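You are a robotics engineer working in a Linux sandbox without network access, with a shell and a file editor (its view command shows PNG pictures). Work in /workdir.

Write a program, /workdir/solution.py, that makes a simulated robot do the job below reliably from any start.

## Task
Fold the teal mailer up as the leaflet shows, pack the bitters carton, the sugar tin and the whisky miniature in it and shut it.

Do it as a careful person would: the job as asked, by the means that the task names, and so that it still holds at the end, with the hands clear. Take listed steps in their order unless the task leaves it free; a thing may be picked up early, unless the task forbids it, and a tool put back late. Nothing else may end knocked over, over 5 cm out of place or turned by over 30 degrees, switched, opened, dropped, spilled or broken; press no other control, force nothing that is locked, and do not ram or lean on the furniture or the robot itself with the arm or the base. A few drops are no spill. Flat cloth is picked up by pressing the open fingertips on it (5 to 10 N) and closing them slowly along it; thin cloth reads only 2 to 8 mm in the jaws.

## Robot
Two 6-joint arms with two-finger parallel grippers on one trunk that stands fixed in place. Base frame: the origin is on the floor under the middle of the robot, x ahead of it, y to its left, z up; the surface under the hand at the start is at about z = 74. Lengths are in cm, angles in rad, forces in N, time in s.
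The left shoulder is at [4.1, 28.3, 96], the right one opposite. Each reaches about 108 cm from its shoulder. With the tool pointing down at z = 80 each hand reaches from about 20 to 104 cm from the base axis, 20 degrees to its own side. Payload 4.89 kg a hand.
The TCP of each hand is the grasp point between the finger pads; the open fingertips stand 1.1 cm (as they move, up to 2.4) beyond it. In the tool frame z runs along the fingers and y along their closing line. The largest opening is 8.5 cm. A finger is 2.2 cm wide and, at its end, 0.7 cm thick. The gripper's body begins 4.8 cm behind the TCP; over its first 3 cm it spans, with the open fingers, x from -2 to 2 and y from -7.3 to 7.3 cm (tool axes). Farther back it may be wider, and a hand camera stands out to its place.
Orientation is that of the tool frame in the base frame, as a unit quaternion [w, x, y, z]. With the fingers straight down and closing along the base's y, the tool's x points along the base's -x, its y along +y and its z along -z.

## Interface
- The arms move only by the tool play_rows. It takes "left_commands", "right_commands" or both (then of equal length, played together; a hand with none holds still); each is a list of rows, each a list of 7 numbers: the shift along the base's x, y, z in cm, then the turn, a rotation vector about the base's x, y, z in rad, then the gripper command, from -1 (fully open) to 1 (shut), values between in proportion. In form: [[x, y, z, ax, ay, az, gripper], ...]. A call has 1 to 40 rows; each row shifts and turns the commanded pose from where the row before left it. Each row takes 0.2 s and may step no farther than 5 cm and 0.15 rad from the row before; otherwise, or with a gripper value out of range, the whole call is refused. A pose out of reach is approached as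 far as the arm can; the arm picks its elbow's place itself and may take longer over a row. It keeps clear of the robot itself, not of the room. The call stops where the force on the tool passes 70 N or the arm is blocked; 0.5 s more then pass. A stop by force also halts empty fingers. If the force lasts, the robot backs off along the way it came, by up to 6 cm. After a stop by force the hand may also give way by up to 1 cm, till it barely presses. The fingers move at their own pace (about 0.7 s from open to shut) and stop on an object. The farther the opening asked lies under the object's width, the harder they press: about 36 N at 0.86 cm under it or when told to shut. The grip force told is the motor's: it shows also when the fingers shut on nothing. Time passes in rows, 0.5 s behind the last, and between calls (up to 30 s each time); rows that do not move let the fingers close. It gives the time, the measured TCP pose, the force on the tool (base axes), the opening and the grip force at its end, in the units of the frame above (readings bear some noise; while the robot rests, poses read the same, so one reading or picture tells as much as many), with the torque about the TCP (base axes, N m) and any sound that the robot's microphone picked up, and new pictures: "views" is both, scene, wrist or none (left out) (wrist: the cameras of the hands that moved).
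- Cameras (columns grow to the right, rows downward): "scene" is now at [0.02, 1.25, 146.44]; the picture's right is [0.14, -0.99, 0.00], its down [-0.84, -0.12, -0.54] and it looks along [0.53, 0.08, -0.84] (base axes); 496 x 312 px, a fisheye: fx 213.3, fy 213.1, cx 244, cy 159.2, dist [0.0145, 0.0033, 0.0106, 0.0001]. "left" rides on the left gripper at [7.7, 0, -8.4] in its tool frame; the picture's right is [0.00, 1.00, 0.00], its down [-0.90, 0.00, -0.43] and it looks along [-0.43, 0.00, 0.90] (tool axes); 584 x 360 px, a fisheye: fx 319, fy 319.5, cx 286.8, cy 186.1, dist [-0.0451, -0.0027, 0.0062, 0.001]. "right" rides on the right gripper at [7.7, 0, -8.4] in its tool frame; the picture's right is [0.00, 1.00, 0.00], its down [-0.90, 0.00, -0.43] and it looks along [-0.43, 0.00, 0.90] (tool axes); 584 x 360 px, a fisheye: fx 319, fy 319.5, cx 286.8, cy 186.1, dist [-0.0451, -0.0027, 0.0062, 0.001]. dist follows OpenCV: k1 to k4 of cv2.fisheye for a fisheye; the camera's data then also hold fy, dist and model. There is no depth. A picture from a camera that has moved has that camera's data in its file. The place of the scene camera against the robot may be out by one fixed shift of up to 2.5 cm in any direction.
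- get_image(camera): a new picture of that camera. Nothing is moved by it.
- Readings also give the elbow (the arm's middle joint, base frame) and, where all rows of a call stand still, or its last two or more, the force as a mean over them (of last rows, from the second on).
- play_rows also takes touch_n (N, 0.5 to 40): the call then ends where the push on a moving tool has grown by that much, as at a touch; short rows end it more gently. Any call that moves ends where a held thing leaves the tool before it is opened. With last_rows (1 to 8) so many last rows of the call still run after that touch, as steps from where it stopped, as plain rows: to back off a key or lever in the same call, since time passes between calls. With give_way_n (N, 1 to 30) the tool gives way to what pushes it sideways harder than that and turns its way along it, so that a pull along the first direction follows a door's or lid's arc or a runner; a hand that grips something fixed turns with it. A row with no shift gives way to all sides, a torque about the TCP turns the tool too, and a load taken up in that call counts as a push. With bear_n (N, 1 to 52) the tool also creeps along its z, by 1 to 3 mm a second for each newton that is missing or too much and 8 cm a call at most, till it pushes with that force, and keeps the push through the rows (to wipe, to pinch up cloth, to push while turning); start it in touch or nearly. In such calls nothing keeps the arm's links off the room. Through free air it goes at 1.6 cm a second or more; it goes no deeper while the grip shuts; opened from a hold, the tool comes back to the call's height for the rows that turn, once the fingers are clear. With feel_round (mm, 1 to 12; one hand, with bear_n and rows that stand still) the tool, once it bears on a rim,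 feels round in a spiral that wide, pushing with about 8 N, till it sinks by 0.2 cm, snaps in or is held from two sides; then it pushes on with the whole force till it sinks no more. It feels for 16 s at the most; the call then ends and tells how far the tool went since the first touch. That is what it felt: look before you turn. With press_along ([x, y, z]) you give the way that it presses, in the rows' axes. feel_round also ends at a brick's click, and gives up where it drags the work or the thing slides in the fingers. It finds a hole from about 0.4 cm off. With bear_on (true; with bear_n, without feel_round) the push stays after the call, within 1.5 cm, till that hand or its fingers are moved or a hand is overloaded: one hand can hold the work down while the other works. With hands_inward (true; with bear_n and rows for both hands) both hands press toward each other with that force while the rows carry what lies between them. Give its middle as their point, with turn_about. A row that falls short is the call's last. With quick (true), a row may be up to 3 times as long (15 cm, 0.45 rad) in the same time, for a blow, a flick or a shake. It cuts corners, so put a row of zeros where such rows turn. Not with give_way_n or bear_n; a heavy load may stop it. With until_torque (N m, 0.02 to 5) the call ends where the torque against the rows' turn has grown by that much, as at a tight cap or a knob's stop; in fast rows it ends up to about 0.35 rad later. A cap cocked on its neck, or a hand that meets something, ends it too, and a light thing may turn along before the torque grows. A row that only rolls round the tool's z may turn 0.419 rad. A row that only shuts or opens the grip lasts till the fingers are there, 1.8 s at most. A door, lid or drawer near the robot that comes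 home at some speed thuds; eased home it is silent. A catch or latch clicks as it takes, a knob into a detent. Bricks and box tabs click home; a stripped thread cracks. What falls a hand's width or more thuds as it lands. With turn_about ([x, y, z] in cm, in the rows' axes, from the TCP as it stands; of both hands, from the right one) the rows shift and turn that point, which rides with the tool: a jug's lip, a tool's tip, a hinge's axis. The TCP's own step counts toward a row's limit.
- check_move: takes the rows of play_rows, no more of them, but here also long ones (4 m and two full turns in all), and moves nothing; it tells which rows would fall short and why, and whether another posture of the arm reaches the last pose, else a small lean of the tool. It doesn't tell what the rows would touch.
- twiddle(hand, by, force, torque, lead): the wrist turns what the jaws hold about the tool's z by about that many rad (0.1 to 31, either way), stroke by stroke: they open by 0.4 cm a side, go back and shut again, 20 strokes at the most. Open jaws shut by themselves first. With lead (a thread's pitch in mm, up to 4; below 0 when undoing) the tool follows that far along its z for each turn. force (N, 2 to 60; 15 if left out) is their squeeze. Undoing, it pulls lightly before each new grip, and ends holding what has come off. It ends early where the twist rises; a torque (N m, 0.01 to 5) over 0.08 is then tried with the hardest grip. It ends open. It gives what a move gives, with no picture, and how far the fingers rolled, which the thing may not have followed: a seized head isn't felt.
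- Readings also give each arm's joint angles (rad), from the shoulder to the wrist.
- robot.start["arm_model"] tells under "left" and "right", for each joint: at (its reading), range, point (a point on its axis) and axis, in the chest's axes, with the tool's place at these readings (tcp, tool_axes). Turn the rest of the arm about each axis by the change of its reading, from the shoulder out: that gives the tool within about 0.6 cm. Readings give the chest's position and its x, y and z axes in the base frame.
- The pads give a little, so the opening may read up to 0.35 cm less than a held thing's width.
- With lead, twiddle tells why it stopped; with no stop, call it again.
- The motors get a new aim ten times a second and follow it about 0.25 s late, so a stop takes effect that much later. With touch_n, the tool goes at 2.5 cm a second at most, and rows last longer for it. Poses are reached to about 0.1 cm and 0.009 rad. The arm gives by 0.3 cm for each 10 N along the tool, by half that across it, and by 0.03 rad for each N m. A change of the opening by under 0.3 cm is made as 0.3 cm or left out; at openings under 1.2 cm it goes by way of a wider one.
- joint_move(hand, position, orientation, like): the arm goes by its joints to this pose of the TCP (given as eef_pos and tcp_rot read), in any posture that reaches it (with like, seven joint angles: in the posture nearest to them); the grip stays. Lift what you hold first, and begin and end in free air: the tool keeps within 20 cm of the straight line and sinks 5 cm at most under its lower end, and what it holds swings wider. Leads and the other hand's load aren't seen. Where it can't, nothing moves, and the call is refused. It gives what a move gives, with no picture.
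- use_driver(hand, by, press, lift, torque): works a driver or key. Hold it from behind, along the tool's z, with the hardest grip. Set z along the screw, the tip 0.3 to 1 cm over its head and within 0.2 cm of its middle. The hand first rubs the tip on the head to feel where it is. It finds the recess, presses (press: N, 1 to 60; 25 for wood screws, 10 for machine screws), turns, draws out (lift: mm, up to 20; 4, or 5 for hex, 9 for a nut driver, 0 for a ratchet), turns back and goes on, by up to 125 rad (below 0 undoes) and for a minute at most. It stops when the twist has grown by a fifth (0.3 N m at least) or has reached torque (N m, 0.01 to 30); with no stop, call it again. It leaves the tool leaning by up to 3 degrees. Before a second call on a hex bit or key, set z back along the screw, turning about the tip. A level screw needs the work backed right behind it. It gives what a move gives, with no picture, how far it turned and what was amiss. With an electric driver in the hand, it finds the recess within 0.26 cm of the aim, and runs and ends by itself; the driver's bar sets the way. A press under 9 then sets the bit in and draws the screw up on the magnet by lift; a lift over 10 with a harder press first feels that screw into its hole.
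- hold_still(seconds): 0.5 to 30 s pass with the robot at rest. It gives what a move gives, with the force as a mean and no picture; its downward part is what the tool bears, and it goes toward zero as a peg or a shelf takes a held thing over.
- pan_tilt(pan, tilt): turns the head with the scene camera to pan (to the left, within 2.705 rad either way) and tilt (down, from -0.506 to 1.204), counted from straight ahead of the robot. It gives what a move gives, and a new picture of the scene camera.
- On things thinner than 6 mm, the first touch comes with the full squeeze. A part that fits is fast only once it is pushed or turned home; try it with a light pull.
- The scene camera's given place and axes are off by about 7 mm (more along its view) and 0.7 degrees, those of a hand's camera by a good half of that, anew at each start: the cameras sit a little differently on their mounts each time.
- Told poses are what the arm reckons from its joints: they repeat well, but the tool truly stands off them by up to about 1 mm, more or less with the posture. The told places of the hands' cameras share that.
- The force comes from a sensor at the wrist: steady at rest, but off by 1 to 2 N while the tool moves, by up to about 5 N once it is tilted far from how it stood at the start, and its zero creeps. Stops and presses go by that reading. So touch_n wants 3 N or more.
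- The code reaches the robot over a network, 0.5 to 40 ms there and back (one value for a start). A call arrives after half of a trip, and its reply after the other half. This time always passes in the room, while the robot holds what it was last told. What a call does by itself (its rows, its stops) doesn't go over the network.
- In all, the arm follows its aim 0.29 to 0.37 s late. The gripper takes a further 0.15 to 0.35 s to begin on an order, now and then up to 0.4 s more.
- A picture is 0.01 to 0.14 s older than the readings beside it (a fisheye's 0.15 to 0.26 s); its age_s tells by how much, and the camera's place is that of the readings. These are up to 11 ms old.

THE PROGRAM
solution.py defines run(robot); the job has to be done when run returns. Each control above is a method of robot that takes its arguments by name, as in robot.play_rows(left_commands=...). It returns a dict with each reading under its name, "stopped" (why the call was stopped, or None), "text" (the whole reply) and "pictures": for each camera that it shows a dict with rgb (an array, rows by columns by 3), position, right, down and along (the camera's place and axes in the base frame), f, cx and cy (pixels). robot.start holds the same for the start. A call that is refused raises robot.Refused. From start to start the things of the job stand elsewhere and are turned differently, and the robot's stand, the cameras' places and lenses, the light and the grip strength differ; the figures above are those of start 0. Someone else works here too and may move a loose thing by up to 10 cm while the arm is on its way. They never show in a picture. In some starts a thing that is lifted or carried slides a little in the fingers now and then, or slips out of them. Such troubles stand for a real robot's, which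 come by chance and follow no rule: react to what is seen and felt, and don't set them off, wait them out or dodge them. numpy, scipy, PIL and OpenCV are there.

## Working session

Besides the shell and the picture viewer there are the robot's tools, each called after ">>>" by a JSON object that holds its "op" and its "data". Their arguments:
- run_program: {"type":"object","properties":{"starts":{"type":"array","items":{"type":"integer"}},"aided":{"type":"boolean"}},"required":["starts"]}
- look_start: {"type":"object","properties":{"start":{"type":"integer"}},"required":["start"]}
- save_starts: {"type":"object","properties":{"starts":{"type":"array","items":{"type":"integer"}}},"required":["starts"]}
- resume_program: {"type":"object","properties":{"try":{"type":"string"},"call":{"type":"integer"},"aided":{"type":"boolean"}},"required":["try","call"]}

Start 0 reads:
time_s: 0.0
left_eef_pos: [51.47, 22.16, 102.14]
left_tcp_rot: [-0.001, 0.001, 1.0, 0.0]
left_contact_force: [0.0, 0.0, 0.0]
left_torque: [0.0, 0.0, 0.0]
left_grip_width: 8.52
left_finger_force: 0.0
left_joint angles: [0.138, 0.012, 0.0, 1.874, 1.885, 1.571, 0.136]
left_elbow: [6.4, 41.2, 138.49]
right_eef_pos: [51.94, -21.07, 107.29]
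right_tcp_rot: [0.0, 0.0, 1.0, 0.0]
right_contact_force: [0.0, 0.0, 0.0]
right_torque: [0.0, 0.0, 0.0]
right_grip_width: 8.52
right_finger_force: 0.0
right_joint angles: [0.159, 0.002, 0.0, 1.749, 1.751, 1.571, 0.159]
right_elbow: [6.0, -41.31, 138.48]
chest position: [0.01, -0.0, 95.99]
chest axes: [[1.0, 0.0, 0.0], [0.0, 1.0, 0.0], [0.0, 0.0, 1.0]]
head pan, tilt: [0.143, 1.005]
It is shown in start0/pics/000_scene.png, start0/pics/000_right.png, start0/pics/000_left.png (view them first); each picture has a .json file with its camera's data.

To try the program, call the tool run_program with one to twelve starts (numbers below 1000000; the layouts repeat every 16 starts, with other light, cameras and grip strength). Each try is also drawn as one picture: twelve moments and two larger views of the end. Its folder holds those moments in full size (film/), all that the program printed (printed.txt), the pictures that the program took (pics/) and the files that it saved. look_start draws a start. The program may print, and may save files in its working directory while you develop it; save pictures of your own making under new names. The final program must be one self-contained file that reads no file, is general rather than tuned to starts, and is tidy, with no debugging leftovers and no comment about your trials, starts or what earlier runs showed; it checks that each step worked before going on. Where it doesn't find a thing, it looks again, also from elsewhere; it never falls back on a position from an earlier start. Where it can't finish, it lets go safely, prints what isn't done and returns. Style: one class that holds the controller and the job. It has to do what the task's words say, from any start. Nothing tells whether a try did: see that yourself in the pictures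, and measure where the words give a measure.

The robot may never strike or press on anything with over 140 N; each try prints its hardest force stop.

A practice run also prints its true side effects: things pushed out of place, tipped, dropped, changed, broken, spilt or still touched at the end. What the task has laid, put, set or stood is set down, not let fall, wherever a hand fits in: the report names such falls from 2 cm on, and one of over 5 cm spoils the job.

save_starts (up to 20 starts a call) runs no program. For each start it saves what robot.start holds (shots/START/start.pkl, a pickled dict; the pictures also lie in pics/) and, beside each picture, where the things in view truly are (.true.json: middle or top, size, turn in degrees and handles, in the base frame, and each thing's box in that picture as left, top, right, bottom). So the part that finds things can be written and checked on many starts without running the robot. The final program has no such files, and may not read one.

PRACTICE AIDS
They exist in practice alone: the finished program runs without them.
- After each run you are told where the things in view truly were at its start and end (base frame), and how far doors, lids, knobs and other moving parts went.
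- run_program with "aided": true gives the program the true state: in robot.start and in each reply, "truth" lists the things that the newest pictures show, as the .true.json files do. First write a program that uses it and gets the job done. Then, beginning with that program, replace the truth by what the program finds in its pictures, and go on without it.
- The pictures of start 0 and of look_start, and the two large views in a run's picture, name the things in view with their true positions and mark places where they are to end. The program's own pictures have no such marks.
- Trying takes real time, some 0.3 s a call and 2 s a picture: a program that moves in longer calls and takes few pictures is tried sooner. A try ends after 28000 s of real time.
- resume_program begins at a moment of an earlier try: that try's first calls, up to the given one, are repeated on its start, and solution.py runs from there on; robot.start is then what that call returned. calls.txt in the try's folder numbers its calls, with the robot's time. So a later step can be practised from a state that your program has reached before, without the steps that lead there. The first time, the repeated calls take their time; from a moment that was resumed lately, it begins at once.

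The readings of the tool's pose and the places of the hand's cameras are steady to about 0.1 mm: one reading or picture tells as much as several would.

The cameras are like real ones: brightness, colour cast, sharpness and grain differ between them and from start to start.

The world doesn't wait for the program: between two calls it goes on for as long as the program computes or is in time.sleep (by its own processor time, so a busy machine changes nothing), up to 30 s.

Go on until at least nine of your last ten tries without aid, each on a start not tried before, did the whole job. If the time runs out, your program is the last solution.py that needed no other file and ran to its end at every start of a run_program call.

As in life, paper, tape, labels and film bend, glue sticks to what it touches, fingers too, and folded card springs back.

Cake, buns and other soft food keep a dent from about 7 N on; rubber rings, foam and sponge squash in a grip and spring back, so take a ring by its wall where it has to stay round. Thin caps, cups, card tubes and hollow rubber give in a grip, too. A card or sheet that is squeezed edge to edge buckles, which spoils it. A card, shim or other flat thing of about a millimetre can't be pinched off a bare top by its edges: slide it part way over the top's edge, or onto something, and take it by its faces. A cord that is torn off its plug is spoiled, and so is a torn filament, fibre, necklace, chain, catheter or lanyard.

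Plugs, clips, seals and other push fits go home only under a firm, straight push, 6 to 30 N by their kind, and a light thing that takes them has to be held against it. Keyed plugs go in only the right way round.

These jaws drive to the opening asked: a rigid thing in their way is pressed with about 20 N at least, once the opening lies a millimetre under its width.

```bash
cd /workdir; ls -laR . | head -50; for f in start0/pics/*.json; do echo $f; cat $f; echo; done; nproc; free -g; python3 -V; pip list 2>/dev/null
```

```text
.:
total 16
drwxr-xr-x  4 agent agent 4096 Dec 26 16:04 .
drwxr-xr-x 22 root  root  4096 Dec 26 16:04 ..
drwxr-xr-x  2 agent agent 4096 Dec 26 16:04 pics
drwxr-xr-x  3 agent agent 4096 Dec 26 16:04 start0

./pics:
total 8
drwxr-xr-x 2 agent agent 4096 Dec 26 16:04 .
drwxr-xr-x 4 agent agent 4096 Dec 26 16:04 ..

./start0:
total 12
drwxr-xr-x 3 agent agent 4096 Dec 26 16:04 .
drwxr-xr-x 4 agent agent 4096 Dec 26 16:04 ..
drwxr-xr-x 2 agent agent 4096 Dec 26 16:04 pics

./start0/pics:
total 844
drwxr-xr-x 2 agent agent   4096 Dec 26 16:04 .
drwxr-xr-x 3 agent agent   4096 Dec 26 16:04 ..
-rw-r--r-- 1 agent agent    266 Jan  1  1970 000_left.json
-rw-r--r-- 1 agent agent 316260 Jan  1  1970 000_left.png
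-rw-r--r-- 1 agent agent    269 Jan  1  1970 000_right.json
-rw-r--r-- 1 agent agent 281586 Jan  1  1970 000_right.png
-rw-r--r-- 1 agent agent    269 Jan  1  1970 000_scene.json
-rw-r--r-- 1 agent agent 240688 Jan  1  1970 000_scene.png
start0/pics/000_left.json
{"position": [43.7, 22.12, 110.56], "right": [0.0003, 1.0, 0.0003], "down": [0.9024, -0.0003, 0.431], "along": [0.431, 0.0002, -0.9024], "f": 319.0, "cx": 286.8, "cy": 186.1, "fy": 319.5, "dist": [-0.0451, -0.0027, 0.0062, 0.001], "model": "fisheye", "age_s": 0.189}
start0/pics/000_right.json
{"position": [44.27, -21.09, 115.53], "right": [-0.001, 1.0, 0.0009], "down": [0.9021, 0.0005, 0.4316], "along": [0.4316, 0.0013, -0.9021], "f": 319.0, "cx": 286.8, "cy": 186.1, "fy": 319.5, "dist": [-0.0451, -0.0027, 0.0062, 0.001], "model": "fisheye", "age_s": 0.157}
start0/pics/000_scene.json
{"position": [0.02, 1.25, 146.44], "right": [0.1429, -0.9897, 0.0], "down": [-0.8357, -0.1206, -0.5358], "along": [0.5303, 0.0765, -0.8444], "f": 213.3, "cx": 244.0, "cy": 159.2, "fy": 213.1, "dist": [0.0145, 0.0033, 0.0106, 0.0001], "model": "fisheye", "age_s": 0.206}
2
               total        used        free      shared  buff/cache   available
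Mem:               3           0           3           0           0           3
Swap:              0           0           0
Python 3.13.15
```

View /workdir/start0/pics/000_scene.png

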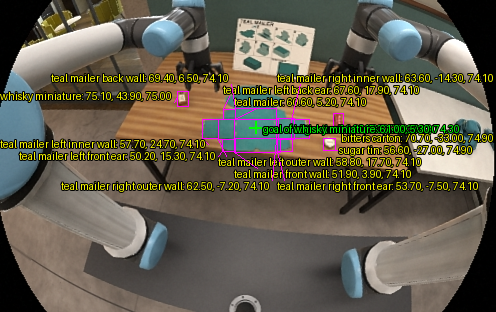

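View /workdir/start0/pics/000_right.png

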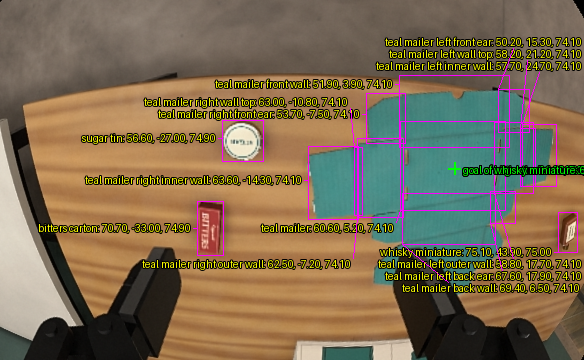

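View /workdir/start0/pics/000_left.png

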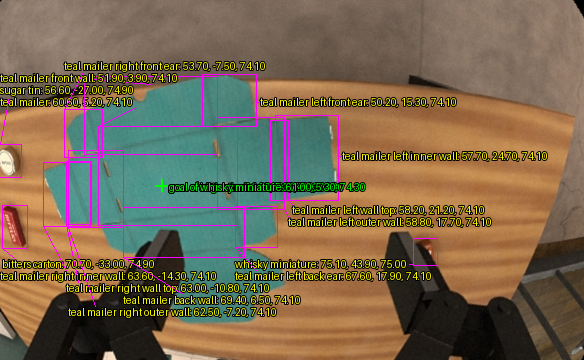

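>>> {"op": "save_starts", "data": {"starts": [0,1,2,3,4,5,6,7,8,9,10,11,12,13,14,15]}}

```text
shots/0: start.pkl, pics/000_scene.true.json, pics/000_right.true.json, pics/000_left.true.json
shots/1: start.pkl, pics/000_scene.true.json, pics/000_right.true.json, pics/000_left.true.json
shots/2: start.pkl, pics/000_scene.true.json, pics/000_right.true.json, pics/000_left.true.json
shots/3: start.pkl, pics/000_scene.true.json, pics/000_right.true.json, pics/000_left.true.json
shots/4: start.pkl, pics/000_scene.true.json, pics/000_right.true.json, pics/000_left.true.json
shots/5: start.pkl, pics/000_scene.true.json, pics/000_right.true.json, pics/000_left.true.json
shots/6: start.pkl, pics/000_scene.true.json, pics/000_right.true.json, pics/000_left.true.json
shots/7: start.pkl, pics/000_scene.true.json, pics/000_right.true.json, pics/000_left.true.json
shots/8: start.pkl, pics/000_scene.true.json, pics/000_right.true.json, pics/000_left.true.json
shots/9: start.pkl, pics/000_scene.true.json, pics/000_right.true.json, pics/000_left.true.json
shots/10: start.pkl, pics/000_scene.true.json, pics/000_right.true.json, pics/000_left.true.json
shots/11: start.pkl, pics/000_scene.true.json, pics/000_right.true.json, pics/000_left.true.json
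shots/12: start.pkl, pics/000_scene.true.json, pics/000_right.true.json, pics/000_left.true.json
shots/13: start.pkl, pics/000_scene.true.json, pics/000_right.true.json, pics/000_left.true.json
shots/14: start.pkl, pics/000_scene.true.json, pics/000_right.true.json, pics/000_left.true.json
shots/15: start.pkl, pics/000_scene.true.json, pics/000_right.true.json, pics/000_left.true.json
```

```bash
cd /workdir; ls -R shots | head -40; for f in shots/0/pics/*.true.json shots/0/*.true.json; do echo $f; cat $f; echo; done
```

```text
shots:
0
1
10
11
12
13
14
15
2
3
4
5
6
7
8
9

shots/0:
pics
start.pkl

shots/0/pics:
000_left.json
000_left.png
000_left.true.json
000_right.json
000_right.png
000_right.true.json
000_scene.json
000_scene.png
000_scene.true.json

shots/1:
pics
start.pkl

shots/1/pics:
000_left.json
000_left.png
shots/0/pics/000_left.true.json
{"time_s": 0.0, "things": [{"name": "teal mailer", "centre": [60.6, 5.2, 74.1], "size": [18.6, 11.3, 0.3], "yaw": -81.0, "tilt": 0, "foot_top_z": [74.0, 74.3], "box": [98, 126, 237, 225]}, {"name": "bitters carton", "centre": [70.7, -33.0, 74.9], "size": [8.5, 3.4, 1.8], "yaw": -9.0, "tilt": 0, "foot_top_z": [74.0, 75.8], "box": [2, 205, 27, 248]}, {"name": "teal mailer inside", "top": [61.0, 5.3, 74.3], "size": [14.2, 8.6], "yaw": -81.0}, {"name": "sugar tin", "centre": [56.6, -27.0, 74.9], "size": [5.2, 5.2, 1.8], "yaw": -95.0, "tilt": 0, "foot_top_z": [74.0, 75.8], "box": [-3, 144, 21, 177]}, {"name": "whisky miniature", "centre": [75.1, 43.9, 75.0], "size": [9.6, 4.4, 2.1], "yaw": 24.0, "tilt": 0, "foot_top_z": [74.0, 76.1], "box": [413, 238, 437, 265]}, {"name": "teal mailer left inner wall", "centre": [57.7, 24.7, 74.1], "handles": [[57.3, 27.1, 74.1]], "moves": "turns", "axis": [0.99, 0.15, 0.0], "pivot": [58.2, 21.5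, 74.1], "now": 0.0, "shut_open": [90.0, 0.0], "box": [275, 115, 338, 200]}, {"name": "teal mailer left wall top", "centre": [58.2, 21.2, 74.1], "moves": "turns", "axis": [0.99, 0.15, 0.0], "pivot": [58.3, 20.9, 74.1], "now": 0.0, "shut_open": [90.0, 0.0], "box": [270, 120, 288, 200]}, {"name": "teal mailer left front ear", "centre": [50.2, 15.3, 74.1], "handles": [[50.3, 17.3, 74.1]], "moves": "turns", "axis": [0.99, 0.15, 0.0], "pivot": [50.4, 12.8, 74.1], "now": -0.0, "shut_open": [90.0, 0.0], "box": [202, 74, 256, 126]}, {"name": "teal mailer left outer wall", "centre": [58.8, 17.7, 74.1], "moves": "turns", "axis": [0.99, 0.15, 0.0], "pivot": [59.2, 14.4, 74.1], "now": -0.0, "shut_open": [90.0, 0.0], "box": [217, 117, 284, 209]}, {"name": "teal mailer left back ear", "centre": [67.6, 17.9, 74.1], "handles": [[66.9, 19.8, 74.1]], "moves": "turns", "axis": [0.99, 0.15, 0.0], "pivot": [68.2, 15.4, 74.1], "now": 0.0, "shut_open": [90.0, 0.0], "box": [235, 206, 277, 247]}, {"name": "teal mailer front wall", "centre": [51.9, 3.9, 74.1], "moves": "turns", "axis": [-0.15, 0.99, 0.0], "pivot": [55.0, 4.4, 74.1], "now": 0.0, "shut_open": [90.0, 0.0], "box": [84, 76, 217, 154]}, {"name": "teal mailer right inner wall", "centre": [63.6, -14.3, 74.1], "handles": [[63.9, -16.7, 74.1]], "moves": "turns", "axis": [-0.99, -0.15, 0.0], "pivot": [63.1, -11.1, 74.1], "now": 0.0, "shut_open": [90.0, 0.0], "box": [43, 162, 90, 226]}, {"name": "teal mailer right front ear", "centre": [53.7, -7.5, 74.1], "handles": [[54.4, -9.3, 74.1]], "moves": "turns", "axis": [-0.99, -0.15, 0.0], "pivot": [53.1, -5.0, 74.1], "now": -0.0, "shut_open": [90.0, 0.0], "box": [64, 109, 102, 157]}, {"name": "teal mailer right wall top", "centre": [63.0, -10.8, 74.1], "moves": "turns", "axis": [-0.99, -0.15, 0.0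], "pivot": [63.0, -10.4, 74.1], "now": 0.0, "shut_open": [90.0, 0.0], "box": [66, 161, 91, 224]}, {"name": "teal mailer back wall", "centre": [69.4, 6.5, 74.1], "moves": "turns", "axis": [0.15, -0.99, 0.0], "pivot": [66.2, 6.1, 74.1], "now": -0.0, "shut_open": [90.0, 0.0], "box": [123, 207, 244, 257]}, {"name": "teal mailer right outer wall", "centre": [62.5, -7.2, 74.1], "moves": "turns", "axis": [-0.99, -0.15, 0.0], "pivot": [62.0, -4.0, 74.1], "now": -0.0, "shut_open": [90.0, 0.0], "box": [68, 150, 123, 227]}]}
shots/0/pics/000_right.true.json
{"time_s": 0.0, "things": [{"name": "teal mailer", "centre": [60.6, 5.2, 74.1], "size": [18.6, 11.3, 0.3], "yaw": -81.0, "tilt": 0, "foot_top_z": [74.0, 74.3], "box": [400, 121, 505, 210]}, {"name": "bitters carton", "centre": [70.7, -33.0, 74.9], "size": [8.5, 3.4, 1.8], "yaw": -9.0, "tilt": 0, "foot_top_z": [74.0, 75.8], "box": [197, 201, 223, 255]}, {"name": "teal mailer inside", "top": [61.0, 5.3, 74.3], "size": [14.2, 8.6], "yaw": -81.0}, {"name": "sugar tin", "centre": [56.6, -27.0, 74.9], "size": [5.2, 5.2, 1.8], "yaw": -95.0, "tilt": 0, "foot_top_z": [74.0, 75.8], "box": [222, 120, 263, 161]}, {"name": "whisky miniature", "centre": [75.1, 43.9, 75.0], "size": [9.6, 4.4, 2.1], "yaw": 24.0, "tilt": 0, "foot_top_z": [74.0, 76.1], "box": [558, 212, 577, 252]}, {"name": "teal mailer left inner wall", "centre": [57.7, 24.7, 74.1], "handles": [[57.3, 27.1, 74.1]], "moves": "turns", "axis": [0.99, 0.15, 0.0], "pivot": [58.2, 21.5, 74.1], "now": 0.0, "shut_open": [90.0, 0.0], "box": [522, 124, 556, 186]}, {"name": "teal mailer left wall top", "centre": [58.2, 21.2, 74.1], "moves": "turns", "axis": [0.99, 0.15, 0.0], "pivot": [58.3, 20.9, 74.1], "now": 0.0, "shut_open": [90.0, 0.0], "box": [520, 128, 535, 186]}, {"name": "teal mailer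 left front ear", "centre": [50.2, 15.3, 74.1], "handles": [[50.3, 17.3, 74.1]], "moves": "turns", "axis": [0.99, 0.15, 0.0], "pivot": [50.4, 12.8, 74.1], "now": -0.0, "shut_open": [90.0, 0.0], "box": [498, 89, 529, 132]}, {"name": "teal mailer left outer wall", "centre": [58.8, 17.7, 74.1], "moves": "turns", "axis": [0.99, 0.15, 0.0], "pivot": [59.2, 14.4, 74.1], "now": -0.0, "shut_open": [90.0, 0.0], "box": [494, 122, 533, 193]}, {"name": "teal mailer left back ear", "centre": [67.6, 17.9, 74.1], "handles": [[66.9, 19.8, 74.1]], "moves": "turns", "axis": [0.99, 0.15, 0.0], "pivot": [68.2, 15.4, 74.1], "now": 0.0, "shut_open": [90.0, 0.0], "box": [490, 191, 515, 223]}, {"name": "teal mailer front wall", "centre": [51.9, 3.9, 74.1], "moves": "turns", "axis": [-0.15, 0.99, 0.0], "pivot": [55.0, 4.4, 74.1], "now": 0.0, "shut_open": [90.0, 0.0], "box": [399, 75, 509, 147]}, {"name": "teal mailer right inner wall", "centre": [63.6, -14.3, 74.1], "handles": [[63.9, -16.7, 74.1]], "moves": "turns", "axis": [-0.99, -0.15, 0.0], "pivot": [63.1, -11.1, 74.1], "now": 0.0, "shut_open": [90.0, 0.0], "box": [308, 146, 358, 219]}, {"name": "teal mailer right front ear", "centre": [53.7, -7.5, 74.1], "handles": [[54.4, -9.3, 74.1]], "moves": "turns", "axis": [-0.99, -0.15, 0.0], "pivot": [53.1, -5.0, 74.1], "now": -0.0, "shut_open": [90.0, 0.0], "box": [366, 93, 405, 143]}, {"name": "teal mailer right wall top", "centre": [63.0, -10.8, 74.1], "moves": "turns", "axis": [-0.99, -0.15, 0.0], "pivot": [63.0, -10.4, 74.1], "now": 0.0, "shut_open": [90.0, 0.0], "box": [354, 147, 362, 215]}, {"name": "teal mailer back wall", "centre": [69.4, 6.5, 74.1], "moves": "turns", "axis": [0.15, -0.99, 0.0], "pivot": [66.2, 6.1, 74.1], "now": -0.0, "shut_open": [90.0, 0.0], "box": [402, 193, 495, 244]},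 {"name": "teal mailer right outer wall", "centre": [62.5, -7.2, 74.1], "moves": "turns", "axis": [-0.99, -0.15, 0.0], "pivot": [62.0, -4.0, 74.1], "now": -0.0, "shut_open": [90.0, 0.0], "box": [357, 138, 403, 217]}]}
shots/0/pics/000_scene.true.json
{"time_s": 0.0, "things": [{"name": "teal mailer", "centre": [60.6, 5.2, 74.1], "size": [18.6, 11.3, 0.3], "yaw": -81.0, "tilt": 0, "foot_top_z": [74.0, 74.3], "box": [234, 119, 278, 138]}, {"name": "bitters carton", "centre": [70.7, -33.0, 74.9], "size": [8.5, 3.4, 1.8], "yaw": -9.0, "tilt": 0, "foot_top_z": [74.0, 75.8], "box": [333, 113, 343, 130]}, {"name": "teal mailer inside", "top": [61.0, 5.3, 74.3], "size": [14.2, 8.6], "yaw": -81.0}, {"name": "sugar tin", "centre": [56.6, -27.0, 74.9], "size": [5.2, 5.2, 1.8], "yaw": -95.0, "tilt": 0, "foot_top_z": [74.0, 75.8], "box": [323, 138, 335, 150]}, {"name": "whisky miniature", "centre": [75.1, 43.9, 75.0], "size": [9.6, 4.4, 2.1], "yaw": 24.0, "tilt": 0, "foot_top_z": [74.0, 76.1], "box": [177, 91, 188, 106]}, {"name": "teal mailer left inner wall", "centre": [57.7, 24.7, 74.1], "handles": [[57.3, 27.1, 74.1]], "moves": "turns", "axis": [0.99, 0.15, 0.0], "pivot": [58.2, 21.5, 74.1], "now": 0.0, "shut_open": [90.0, 0.0], "box": [202, 119, 218, 138]}, {"name": "teal mailer left wall top", "centre": [58.2, 21.2, 74.1], "moves": "turns", "axis": [0.99, 0.15, 0.0], "pivot": [58.3, 20.9, 74.1], "now": 0.0, "shut_open": [90.0, 0.0]}, {"name": "teal mailer left front ear", "centre": [50.2, 15.3, 74.1], "handles": [[50.3, 17.3, 74.1]], "moves": "turns", "axis": [0.99, 0.15, 0.0], "pivot": [50.4, 12.8, 74.1], "now": -0.0, "shut_open": [90.0, 0.0], "box": [222, 139, 235, 151]}, {"name": "teal mailer left outer wall", "centre": [58.8, 17.7, 74.1], "moves": "turns", "axis": [0.99, 0.15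, 0.0], "pivot": [59.2, 14.4, 74.1], "now": -0.0, "shut_open": [90.0, 0.0], "box": [218, 119, 234, 139]}, {"name": "teal mailer left back ear", "centre": [67.6, 17.9, 74.1], "handles": [[66.9, 19.8, 74.1]], "moves": "turns", "axis": [0.99, 0.15, 0.0], "pivot": [68.2, 15.4, 74.1], "now": 0.0, "shut_open": [90.0, 0.0], "box": [223, 109, 235, 119]}, {"name": "teal mailer front wall", "centre": [51.9, 3.9, 74.1], "moves": "turns", "axis": [-0.15, 0.99, 0.0], "pivot": [55.0, 4.4, 74.1], "now": 0.0, "shut_open": [90.0, 0.0], "box": [234, 138, 280, 152]}, {"name": "teal mailer right inner wall", "centre": [63.6, -14.3, 74.1], "handles": [[63.9, -16.7, 74.1]], "moves": "turns", "axis": [-0.99, -0.15, 0.0], "pivot": [63.1, -11.1, 74.1], "now": 0.0, "shut_open": [90.0, 0.0], "box": [291, 119, 309, 138]}, {"name": "teal mailer right front ear", "centre": [53.7, -7.5, 74.1], "handles": [[54.4, -9.3, 74.1]], "moves": "turns", "axis": [-0.99, -0.15, 0.0], "pivot": [53.1, -5.0, 74.1], "now": -0.0, "shut_open": [90.0, 0.0], "box": [277, 138, 292, 151]}, {"name": "teal mailer right wall top", "centre": [63.0, -10.8, 74.1], "moves": "turns", "axis": [-0.99, -0.15, 0.0], "pivot": [63.0, -10.4, 74.1], "now": 0.0, "shut_open": [90.0, 0.0]}, {"name": "teal mailer back wall", "centre": [69.4, 6.5, 74.1], "moves": "turns", "axis": [0.15, -0.99, 0.0], "pivot": [66.2, 6.1, 74.1], "now": -0.0, "shut_open": [90.0, 0.0], "box": [235, 108, 276, 119]}, {"name": "teal mailer right outer wall", "centre": [62.5, -7.2, 74.1], "moves": "turns", "axis": [-0.99, -0.15, 0.0], "pivot": [62.0, -4.0, 74.1], "now": -0.0, "shut_open": [90.0, 0.0], "box": [276, 118, 294, 139]}]}
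shots/0/*.true.json
cat: 'shots/0/*.true.json': No such file or directory
```

```bash
cd /workdir; mkdir -p tmp; cat > tmp/a.py <<'E'
import pickle, json, numpy as np, cv2
s=pickle.load(open('shots/0/start.pkl','rb'))
for k,v in s.items():
    if k!='pictures': print(k, repr(v)[:2500])
print({k:{kk:(vv if kk!='rgb' else vv.shape) for kk,vv in v.items()} for k,v in s['pictures'].items()})
for i in range(16):
    T={}
    for c in ['scene','left','right']:
        for t in json.load(open(f'shots/{i}/pics/000_{c}.true.json'))['things']: T[t['name']]=t
    s=pickle.load(open(f'shots/{i}/start.pkl','rb'))
    print(i, s['left_eef_pos'], s['right_eef_pos'], s['chest position'] if 'chest position' in s else '')
    for n,t in T.items():
        if 'size' in t: print('   ',n,t.get('centre',t.get('top')),t['size'],t['yaw'])
ims=[cv2.imread(f'shots/{i}/pics/000_scene.png') for i in range(16)]
print([im.shape for im in ims])
ims=[cv2.resize(im,(496,312)) for im in ims]
cv2.imwrite('tmp/m.png',np.vstack([np.hstack(ims[r*4:r*4+4]) for r in range(4)]))
E
python3 tmp/a.py
```

```text
stopped None
text 'time_s: 0.0\nleft_eef_pos: [51.47, 22.16, 102.14]\nleft_tcp_rot: [-0.001, 0.001, 1.0, 0.0]\nleft_contact_force: [0.0, 0.0, 0.0]\nleft_torque: [0.0, 0.0, 0.0]\nleft_grip_width: 8.52\nleft_finger_force: 0.0\nleft_joint angles: [0.138, 0.012, 0.0, 1.874, 1.885, 1.571, 0.136]\nleft_elbow: [6.4, 41.2, 138.49]\nright_eef_pos: [51.94, -21.07, 107.29]\nright_tcp_rot: [0.0, 0.0, 1.0, 0.0]\nright_contact_force: [0.0, 0.0, 0.0]\nright_torque: [0.0, 0.0, 0.0]\nright_grip_width: 8.52\nright_finger_force: 0.0\nright_joint angles: [0.159, 0.002, 0.0, 1.749, 1.751, 1.571, 0.159]\nright_elbow: [6.0, -41.31, 138.48]\nchest position: [0.01, -0.0, 95.99]\nchest axes: [[1.0, 0.0, 0.0], [0.0, 1.0, 0.0], [0.0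, 0.0, 1.0]]\nhead pan, tilt: [0.143, 1.005]'
time_s 0.0
left_eef_pos [51.47, 22.16, 102.14]
left_tcp_rot [-0.001, 0.001, 1.0, 0.0]
left_contact_force [0.0, 0.0, 0.0]
left_torque [0.0, 0.0, 0.0]
left_grip_width 8.52
left_finger_force 0.0
left_joint angles [0.138, 0.012, 0.0, 1.874, 1.885, 1.571, 0.136]
left_elbow [6.4, 41.2, 138.49]
right_eef_pos [51.94, -21.07, 107.29]
right_tcp_rot [0.0, 0.0, 1.0, 0.0]
right_contact_force [0.0, 0.0, 0.0]
right_torque [0.0, 0.0, 0.0]
right_grip_width 8.52
right_finger_force 0.0
right_joint angles [0.159, 0.002, 0.0, 1.749, 1.751, 1.571, 0.159]
right_elbow [6.0, -41.31, 138.48]
chest position [0.01, -0.0, 95.99]
chest axes [[1.0, 0.0, 0.0], [0.0, 1.0, 0.0], [0.0, 0.0, 1.0]]
head pan, tilt [0.143, 1.005]
arm_model {'left': {'at': [0.13771, 0.01239, 0.0, 1.87379, 1.88478, 1.57062, 0.13666], 'range': [[-2.96706, 2.96706], [-1.65806, 1.95477], [0.0, 0.0], [0.03491, 2.86234], [-1.15192, 4.76475], [-2.96706, 2.96706], [-3.05433, 3.05433]], 'point': [[6.0, 42.0, 0.0], [4.11, 28.33, 0.0], [4.11, 28.33, 0.0], [6.42, 41.23, 42.5], [43.34, 36.12, 30.34], [41.59, 23.54, 30.34], [51.49, 22.17, 20.33]], 'axis': [[0.0, 0.0, -1.0], [0.1373, 0.9905, 0.0], [0.0, 0.0, 0.0], [0.1373, 0.9905, 0.0], [-0.1373, -0.9905, 0.0], [0.9905, -0.1373, -0.0012], [0.0013, 0.0001, 1.0]], 'slides': [False, False, False, False, False, False, False], 'tcp': [51.47, 22.16, 6.12], 'tool_axes': [[-1.0, 0.001, 0.0013], [0.001, 1.0, -0.0001], [-0.0013, -0.0001, -1.0]]}, 'right': {'at': [0.15882, 0.00227, 0.0, 1.7483, 1.75091, 1.57045, 0.15848], 'range': [[-2.96706, 2.96706], [-1.65806, 1.95477], [0.0, 0.0], [0.03491, 2.86234], [-1.15192, 4.76475], [-2.96706, 2.96706], [-3.05433, 3.05433]], 'point': [[6.0, -42.0, 0.0], [3.82, -28.37, 0.0], [3.82, -28.37, 0.0], [5.99, -41.29, 42.5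], [44.07, -35.2, 35.49], [42.06, -22.66, 35.49], [51.94, -21.07, 25.49]], 'axis': [[0.0, 0.0, 1.0], [-0.1581, 0.9874, 0.0], [0.0, 0.0, 0.0], [-0.1581, 0.9874, 0.0], [0.1581, -0.9874, 0.0], [-0.9874, -0.1581, -0.0003], [0.0002, 0.0003, -1.0]], 'slides': [False, False, False, False, False, False, False], 'tcp': [51.94, -21.07, 11.29], 'tool_axes': [[-1.0, -0.0002, -0.0002], [-0.0002, 1.0, 0.0003], [0.0002, 0.0003, -1.0]]}}
{'scene': {'position': array([2.0000e-02, 1.2500e+00, 1.4644e+02]), 'right': array([ 0.1429, -0.9897,  0.    ]), 'down': array([-0.8357, -0.1206, -0.5358]), 'along': array([ 0.5303,  0.0765, -0.8444]), 'f': 213.3, 'cx': 244.0, 'cy': 159.2, 'fy': 213.1, 'dist': array([0.0145, 0.0033, 0.0106, 0.0001]), 'model': 'fisheye', 'age_s': 0.206, 'rgb': (312, 496, 3)}, 'right': {'position': array([ 44.27, -21.09, 115.53]), 'right': array([-1.e-03,  1.e+00,  9.e-04]), 'down': array([9.021e-01, 5.000e-04, 4.316e-01]), 'along': array([ 0.4316,  0.0013, -0.9021]), 'f': 319.0, 'cx': 286.8, 'cy': 186.1, 'fy': 319.5, 'dist': array([-0.0451, -0.0027,  0.0062,  0.001 ]), 'model': 'fisheye', 'age_s': 0.157, 'rgb': (360, 584, 3)}, 'left': {'position': array([ 43.7 ,  22.12, 110.56]), 'right': array([3.e-04, 1.e+00, 3.e-04]), 'down': array([ 9.024e-01, -3.000e-04,  4.310e-01]), 'along': array([ 4.310e-01,  2.000e-04, -9.024e-01]), 'f': 319.0, 'cx': 286.8, 'cy': 186.1, 'fy': 319.5, 'dist': array([-0.0451, -0.0027,  0.0062,  0.001 ]), 'model': 'fisheye', 'age_s': 0.189, 'rgb': (360, 584, 3)}}
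0 [51.47, 22.16, 102.14] [51.94, -21.07, 107.29] [0.01, -0.0, 95.99]
    teal mailer [60.6, 5.2, 74.1] [18.6, 11.3, 0.3] -81.0
    bitters carton [70.7, -33.0, 74.9] [8.5, 3.4, 1.8] -9.0
    teal mailer inside [61.0, 5.3, 74.3] [14.2, 8.6] -81.0
    sugar tin [56.6, -27.0, 74.9] [5.2, 5.2, 1.8] -95.0
    whisky miniature [75.1, 43.9, 75.0] [9.6, 4.4, 2.1] 24.0
1 [60.49, 8.31, 102.37] [62.88, -50.09, 101.58] [0.01, -0.01, 96.01]
    teal mailer [74.2, -13.7, 74.1] [18.6, 11.3, 0.3] -63.0
    bitters carton [75.3, -45.9, 74.9] [8.5, 3.4, 1.8] -174.0
    teal mailer inside [74.5, -13.5, 74.3] [14.2, 8.6] -63.0
    sugar tin [64.2, -47.2, 74.9] [5.2, 5.2, 1.8] 134.0
    whisky miniature [84.8, 33.4, 75.0] [9.6, 4.4, 2.1] -11.0
2 [64.18, 17.95, 100.86] [54.14, -24.3, 100.25] [0.0, -0.01, 96.0]
    teal mailer [77.2, -2.3, 74.1] [18.6, 11.3, 0.3] -23.0
    bitters carton [67.3, -33.2, 74.9] [8.5, 3.4, 1.8] 158.0
    teal mailer inside [77.4, -1.9, 74.3] [14.2, 8.6] -23.0
    sugar tin [66.2, -21.1, 74.9] [5.2, 5.2, 1.8] 107.0
    whisky miniature [73.9, 34.9, 75.0] [9.6, 4.4, 2.1] 73.0
3 [55.68, 28.59, 97.39] [55.08, -10.46, 106.55] [-0.01, -0.01, 96.0]
    teal mailer [71.9, 10.0, 74.1] [18.6, 11.3, 0.3] -29.0
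    bitters carton [83.6, -23.5, 74.9] [8.5, 3.4, 1.8] -143.0
    teal mailer inside [72.1, 10.3, 74.3] [14.2, 8.6] -29.0
    sugar tin [52.9, -0.5, 74.9] [5.2, 5.2, 1.8] -138.0
    whisky miniature [56.4, 43.0, 75.0] [9.6, 4.4, 2.1] -140.0
4 [63.15, 4.13, 98.43] [58.8, -41.59, 104.9] [-0.02, 0.0, 96.01]
    teal mailer [68.3, -12.7, 74.1] [18.6, 11.3, 0.3] 120.0
    bitters carton [74.3, -41.1, 74.9] [8.5, 3.4, 1.8] 12.0
    teal mailer inside [68.0, -12.9, 74.3] [14.2, 8.6] 120.0
    sugar tin [61.6, -54.1, 74.9] [5.2, 5.2, 1.8] -148.0
    whisky miniature [79.8, 23.2, 75.0] [9.6, 4.4, 2.1] -35.0
5 [66.14, 24.29, 108.0] [65.51, -28.5, 106.47] [0.0, -0.01, 96.0]
    teal mailer [58.0, 0.2, 74.1] [18.6, 11.3, 0.3] -103.0
    bitters carton [76.8, -24.0, 74.9] [8.5, 3.4, 1.8] 90.0
    teal mailer inside [58.4, 0.1, 74.3] [14.2, 8.6] -103.0
    sugar tin [88.3, -33.0, 74.9] [5.2, 5.2, 1.8] -141.0
    whisky miniature [78.2, 34.3, 75.0] [9.6, 4.4, 2.1] -149.0
6 [56.75, 20.53, 102.59] [53.34, -35.43, 107.61] [0.0, -0.0, 96.01]
    teal mailer [71.4, 1.5, 74.1] [18.6, 11.3, 0.3] -114.0
    bitters carton [53.0, -42.4, 74.9] [8.5, 3.4, 1.8] -85.0
    teal mailer inside [71.8, 1.3, 74.3] [14.2, 8.6] -114.0
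    sugar tin [73.9, -38.0, 74.9] [5.2, 5.2, 1.8] 16.0
    whisky miniature [61.4, 33.8, 75.0] [9.6, 4.4, 2.1] -69.0
7 [68.98, 25.03, 103.78] [61.84, -33.49, 98.59] [0.01, -0.01, 96.01]
    teal mailer [68.2, -1.1, 74.1] [18.6, 11.3, 0.3] -104.0
    bitters carton [91.1, -24.7, 74.9] [8.5, 3.4, 1.8] 106.0
    teal mailer inside [68.6, -1.2, 74.3] [14.2, 8.6] -104.0
    sugar tin [74.2, -40.8, 74.9] [5.2, 5.2, 1.8] -62.0
    whisky miniature [73.6, 28.8, 75.0] [9.6, 4.4, 2.1] 44.0
8 [60.07, 19.02, 105.08] [70.65, -33.78, 103.93] [0.0, -0.02, 95.99]
    teal mailer [66.1, 3.9, 74.1] [18.6, 11.3, 0.3] -154.0
    bitters carton [70.5, -39.7, 74.9] [8.5, 3.4, 1.8] 91.0
    teal mailer inside [66.2, 3.5, 74.3] [14.2, 8.6] -154.0
    sugar tin [65.2, -26.5, 74.9] [5.2, 5.2, 1.8] 100.0
    whisky miniature [55.8, 30.3, 75.0] [9.6, 4.4, 2.1] -166.0
    leaflet [97.6, -14.1, 87.3] [42.0, 19.3, 26.5] -107.0
9 [53.83, 15.69, 100.61] [51.36, -22.44, 108.14] [0.0, -0.01, 96.0]
    teal mailer [63.2, -0.3, 74.1] [18.6, 11.3, 0.3] -110.0
    bitters carton [71.6, -30.6, 74.9] [8.5, 3.4, 1.8] 12.0
    teal mailer inside [63.5, -0.5, 74.3] [14.2, 8.6] -110.0
    sugar tin [50.7, -33.4, 74.9] [5.2, 5.2, 1.8] 163.0
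    whisky miniature [52.6, 25.8, 75.0] [9.6, 4.4, 2.1] -103.0
10 [55.8, 5.31, 102.6] [52.26, -30.26, 102.21] [-0.0, -0.03, 96.0]
    teal mailer [70.5, -12.2, 74.1] [18.6, 11.3, 0.3] -118.0
    bitters carton [74.0, -38.1, 74.9] [8.5, 3.4, 1.8] 15.0
    teal mailer inside [70.9, -12.4, 74.3] [14.2, 8.6] -118.0
    sugar tin [61.0, -46.5, 74.9] [5.2, 5.2, 1.8] 78.0
    whisky miniature [87.4, 27.5, 75.0] [9.6, 4.4, 2.1] 80.0
11 [70.43, 35.07, 102.12] [56.77, -24.57, 98.94] [0.0, -0.02, 95.99]
    teal mailer [57.1, 5.6, 74.1] [18.6, 11.3, 0.3] -101.0
    bitters carton [73.3, -25.9, 74.9] [8.5, 3.4, 1.8] 167.0
    teal mailer inside [57.5, 5.5, 74.3] [14.2, 8.6] -101.0
    sugar tin [86.6, -13.8, 74.9] [5.2, 5.2, 1.8] 34.0
    whisky miniature [71.7, 34.9, 75.0] [9.6, 4.4, 2.1] 3.0
12 [52.87, 18.63, 105.61] [64.2, -29.54, 100.1] [-0.02, -0.01, 96.0]
    teal mailer [62.6, 1.9, 74.1] [18.6, 11.3, 0.3] -9.0
    bitters carton [80.4, -14.1, 74.9] [8.5, 3.4, 1.8] 38.0
    teal mailer inside [62.6, 2.3, 74.3] [14.2, 8.6] -9.0
    sugar tin [51.0, -18.5, 74.9] [5.2, 5.2, 1.8] -56.0
    whisky miniature [53.6, 35.9, 75.0] [9.6, 4.4, 2.1] 160.0
13 [55.77, 5.44, 104.35] [61.52, -40.44, 108.21] [-0.01, -0.02, 96.0]
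    teal mailer [57.0, -16.6, 74.1] [18.6, 11.3, 0.3] -64.0
    bitters carton [81.8, -30.2, 74.9] [8.5, 3.4, 1.8] 150.0
    teal mailer inside [57.4, -16.5, 74.3] [14.2, 8.6] -64.0
    sugar tin [57.6, -45.5, 74.9] [5.2, 5.2, 1.8] 173.0
    whisky miniature [72.7, 19.4, 75.0] [9.6, 4.4, 2.1] 134.0
14 [55.0, 10.64, 98.28] [52.51, -32.94, 105.49] [0.0, 0.0, 96.0]
    teal mailer [61.2, -1.7, 74.1] [18.6, 11.3, 0.3] -115.0
    bitters carton [57.6, -31.5, 74.9] [8.5, 3.4, 1.8] 154.0
    teal mailer inside [61.5, -1.9, 74.3] [14.2, 8.6] -115.0
    sugar tin [49.0, -43.7, 74.9] [5.2, 5.2, 1.8] 85.0
    whisky miniature [49.1, 31.5, 75.0] [9.6, 4.4, 2.1] -107.0
15 [64.35, 18.39, 106.86] [69.47, -41.18, 104.14] [0.0, -0.0, 95.98]
    teal mailer [68.1, 1.7, 74.1] [18.6, 11.3, 0.3] -74.0
    bitters carton [59.4, -38.2, 74.9] [8.5, 3.4, 1.8] 48.0
    teal mailer inside [68.4, 1.8, 74.3] [14.2, 8.6] -74.0
    sugar tin [59.2, -25.2, 74.9] [5.2, 5.2, 1.8] -96.0
    whisky miniature [59.7, 35.4, 75.0] [9.6, 4.4, 2.1] 91.0
[(312, 496, 3), (312, 496, 3), (312, 496, 3), (312, 496, 3), (312, 496, 3), (312, 496, 3), (312, 496, 3), (312, 496, 3), (312, 496, 3), (312, 496, 3), (312, 496, 3), (312, 496, 3), (312, 496, 3), (312, 496, 3), (312, 496, 3), (312, 496, 3)]
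```

View /workdir/tmp/m.png

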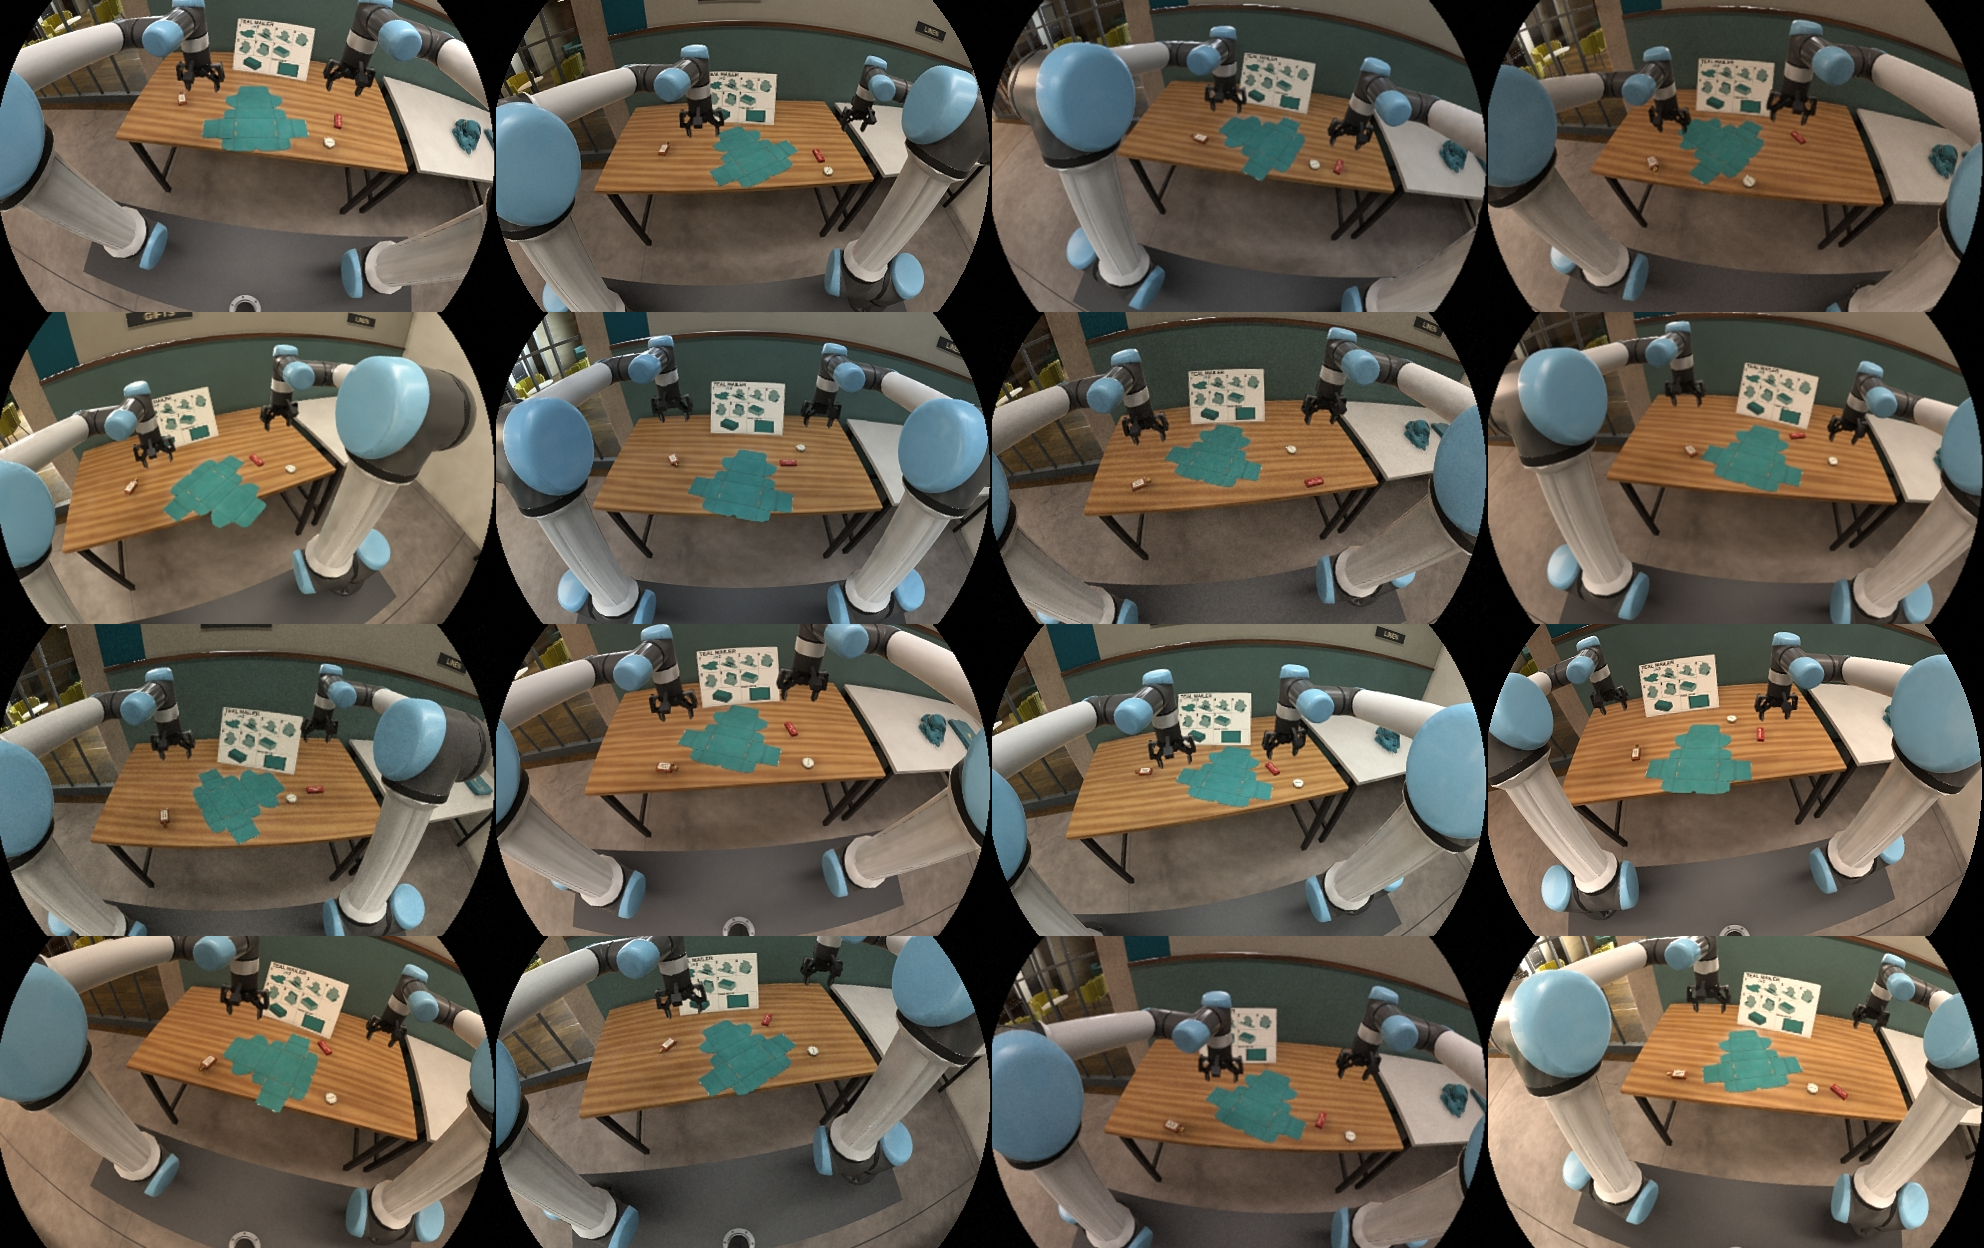

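```bash
cd /workdir; cat > solution.py <<'E'
import numpy as np, json, os, sys
from scipy.spatial.transform import Rotation as Rot
def R_of(q): return Rot.from_quat([q[1],q[2],q[3],q[0]])
DOWN=Rot.from_matrix(np.diag([-1.,1,-1]))
def run(robot):
    print(os.getcwd(), os.listdir('.'), sys.path)
    st=robot.start
    def go(h,p,R,g=-1,views='wrist'):
        nonlocal st
        p0=np.array(st[h+'_eef_pos']);R0=R_of(st[h+'_tcp_rot'])
        d=np.array(p)-p0; rv=(R*R0.inv()).as_rotvec()
        n=int(max(1,np.ceil(np.linalg.norm(d)/4),np.ceil(np.linalg.norm(rv)/.13)))
        rows=[list(d/n)+list(rv/n)+[g]]*n+[[0]*6+[g]]*2
        st=robot.play_rows(**{h+'_commands':rows},views=views)
        print(st['text'])
        return st
    print(json.dumps(st.get('truth')))
    go('right',[52,-40,105],DOWN,views='none')
    R=Rot.from_euler('z',0.15)*Rot.from_euler('y',-0.75)*DOWN
    go('left',[75,10,105],R)
    print(json.dumps(st.get('truth')))
    R=Rot.from_euler('z',0.15)*Rot.from_euler('y',-0.75)*DOWN
    go('left',[86,20,97],R)
    go('left',[88,4,97],R)
    go('left',[88,4,87],R)
    go('left',[86,20,87],R)
    R=Rot.from_euler('z',0.15)*Rot.from_euler('y',0.44)*DOWN
    go('left',[70,7,100],R)
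    print(json.dumps(st.get('truth')))
    go('left',[62,7,88],R)
    go('left',[58,18,84],R)
    go('left',[78,9,86],R)
    go('left',[78,9,96],DOWN,g=1)
E
```

```text
(no output)
```

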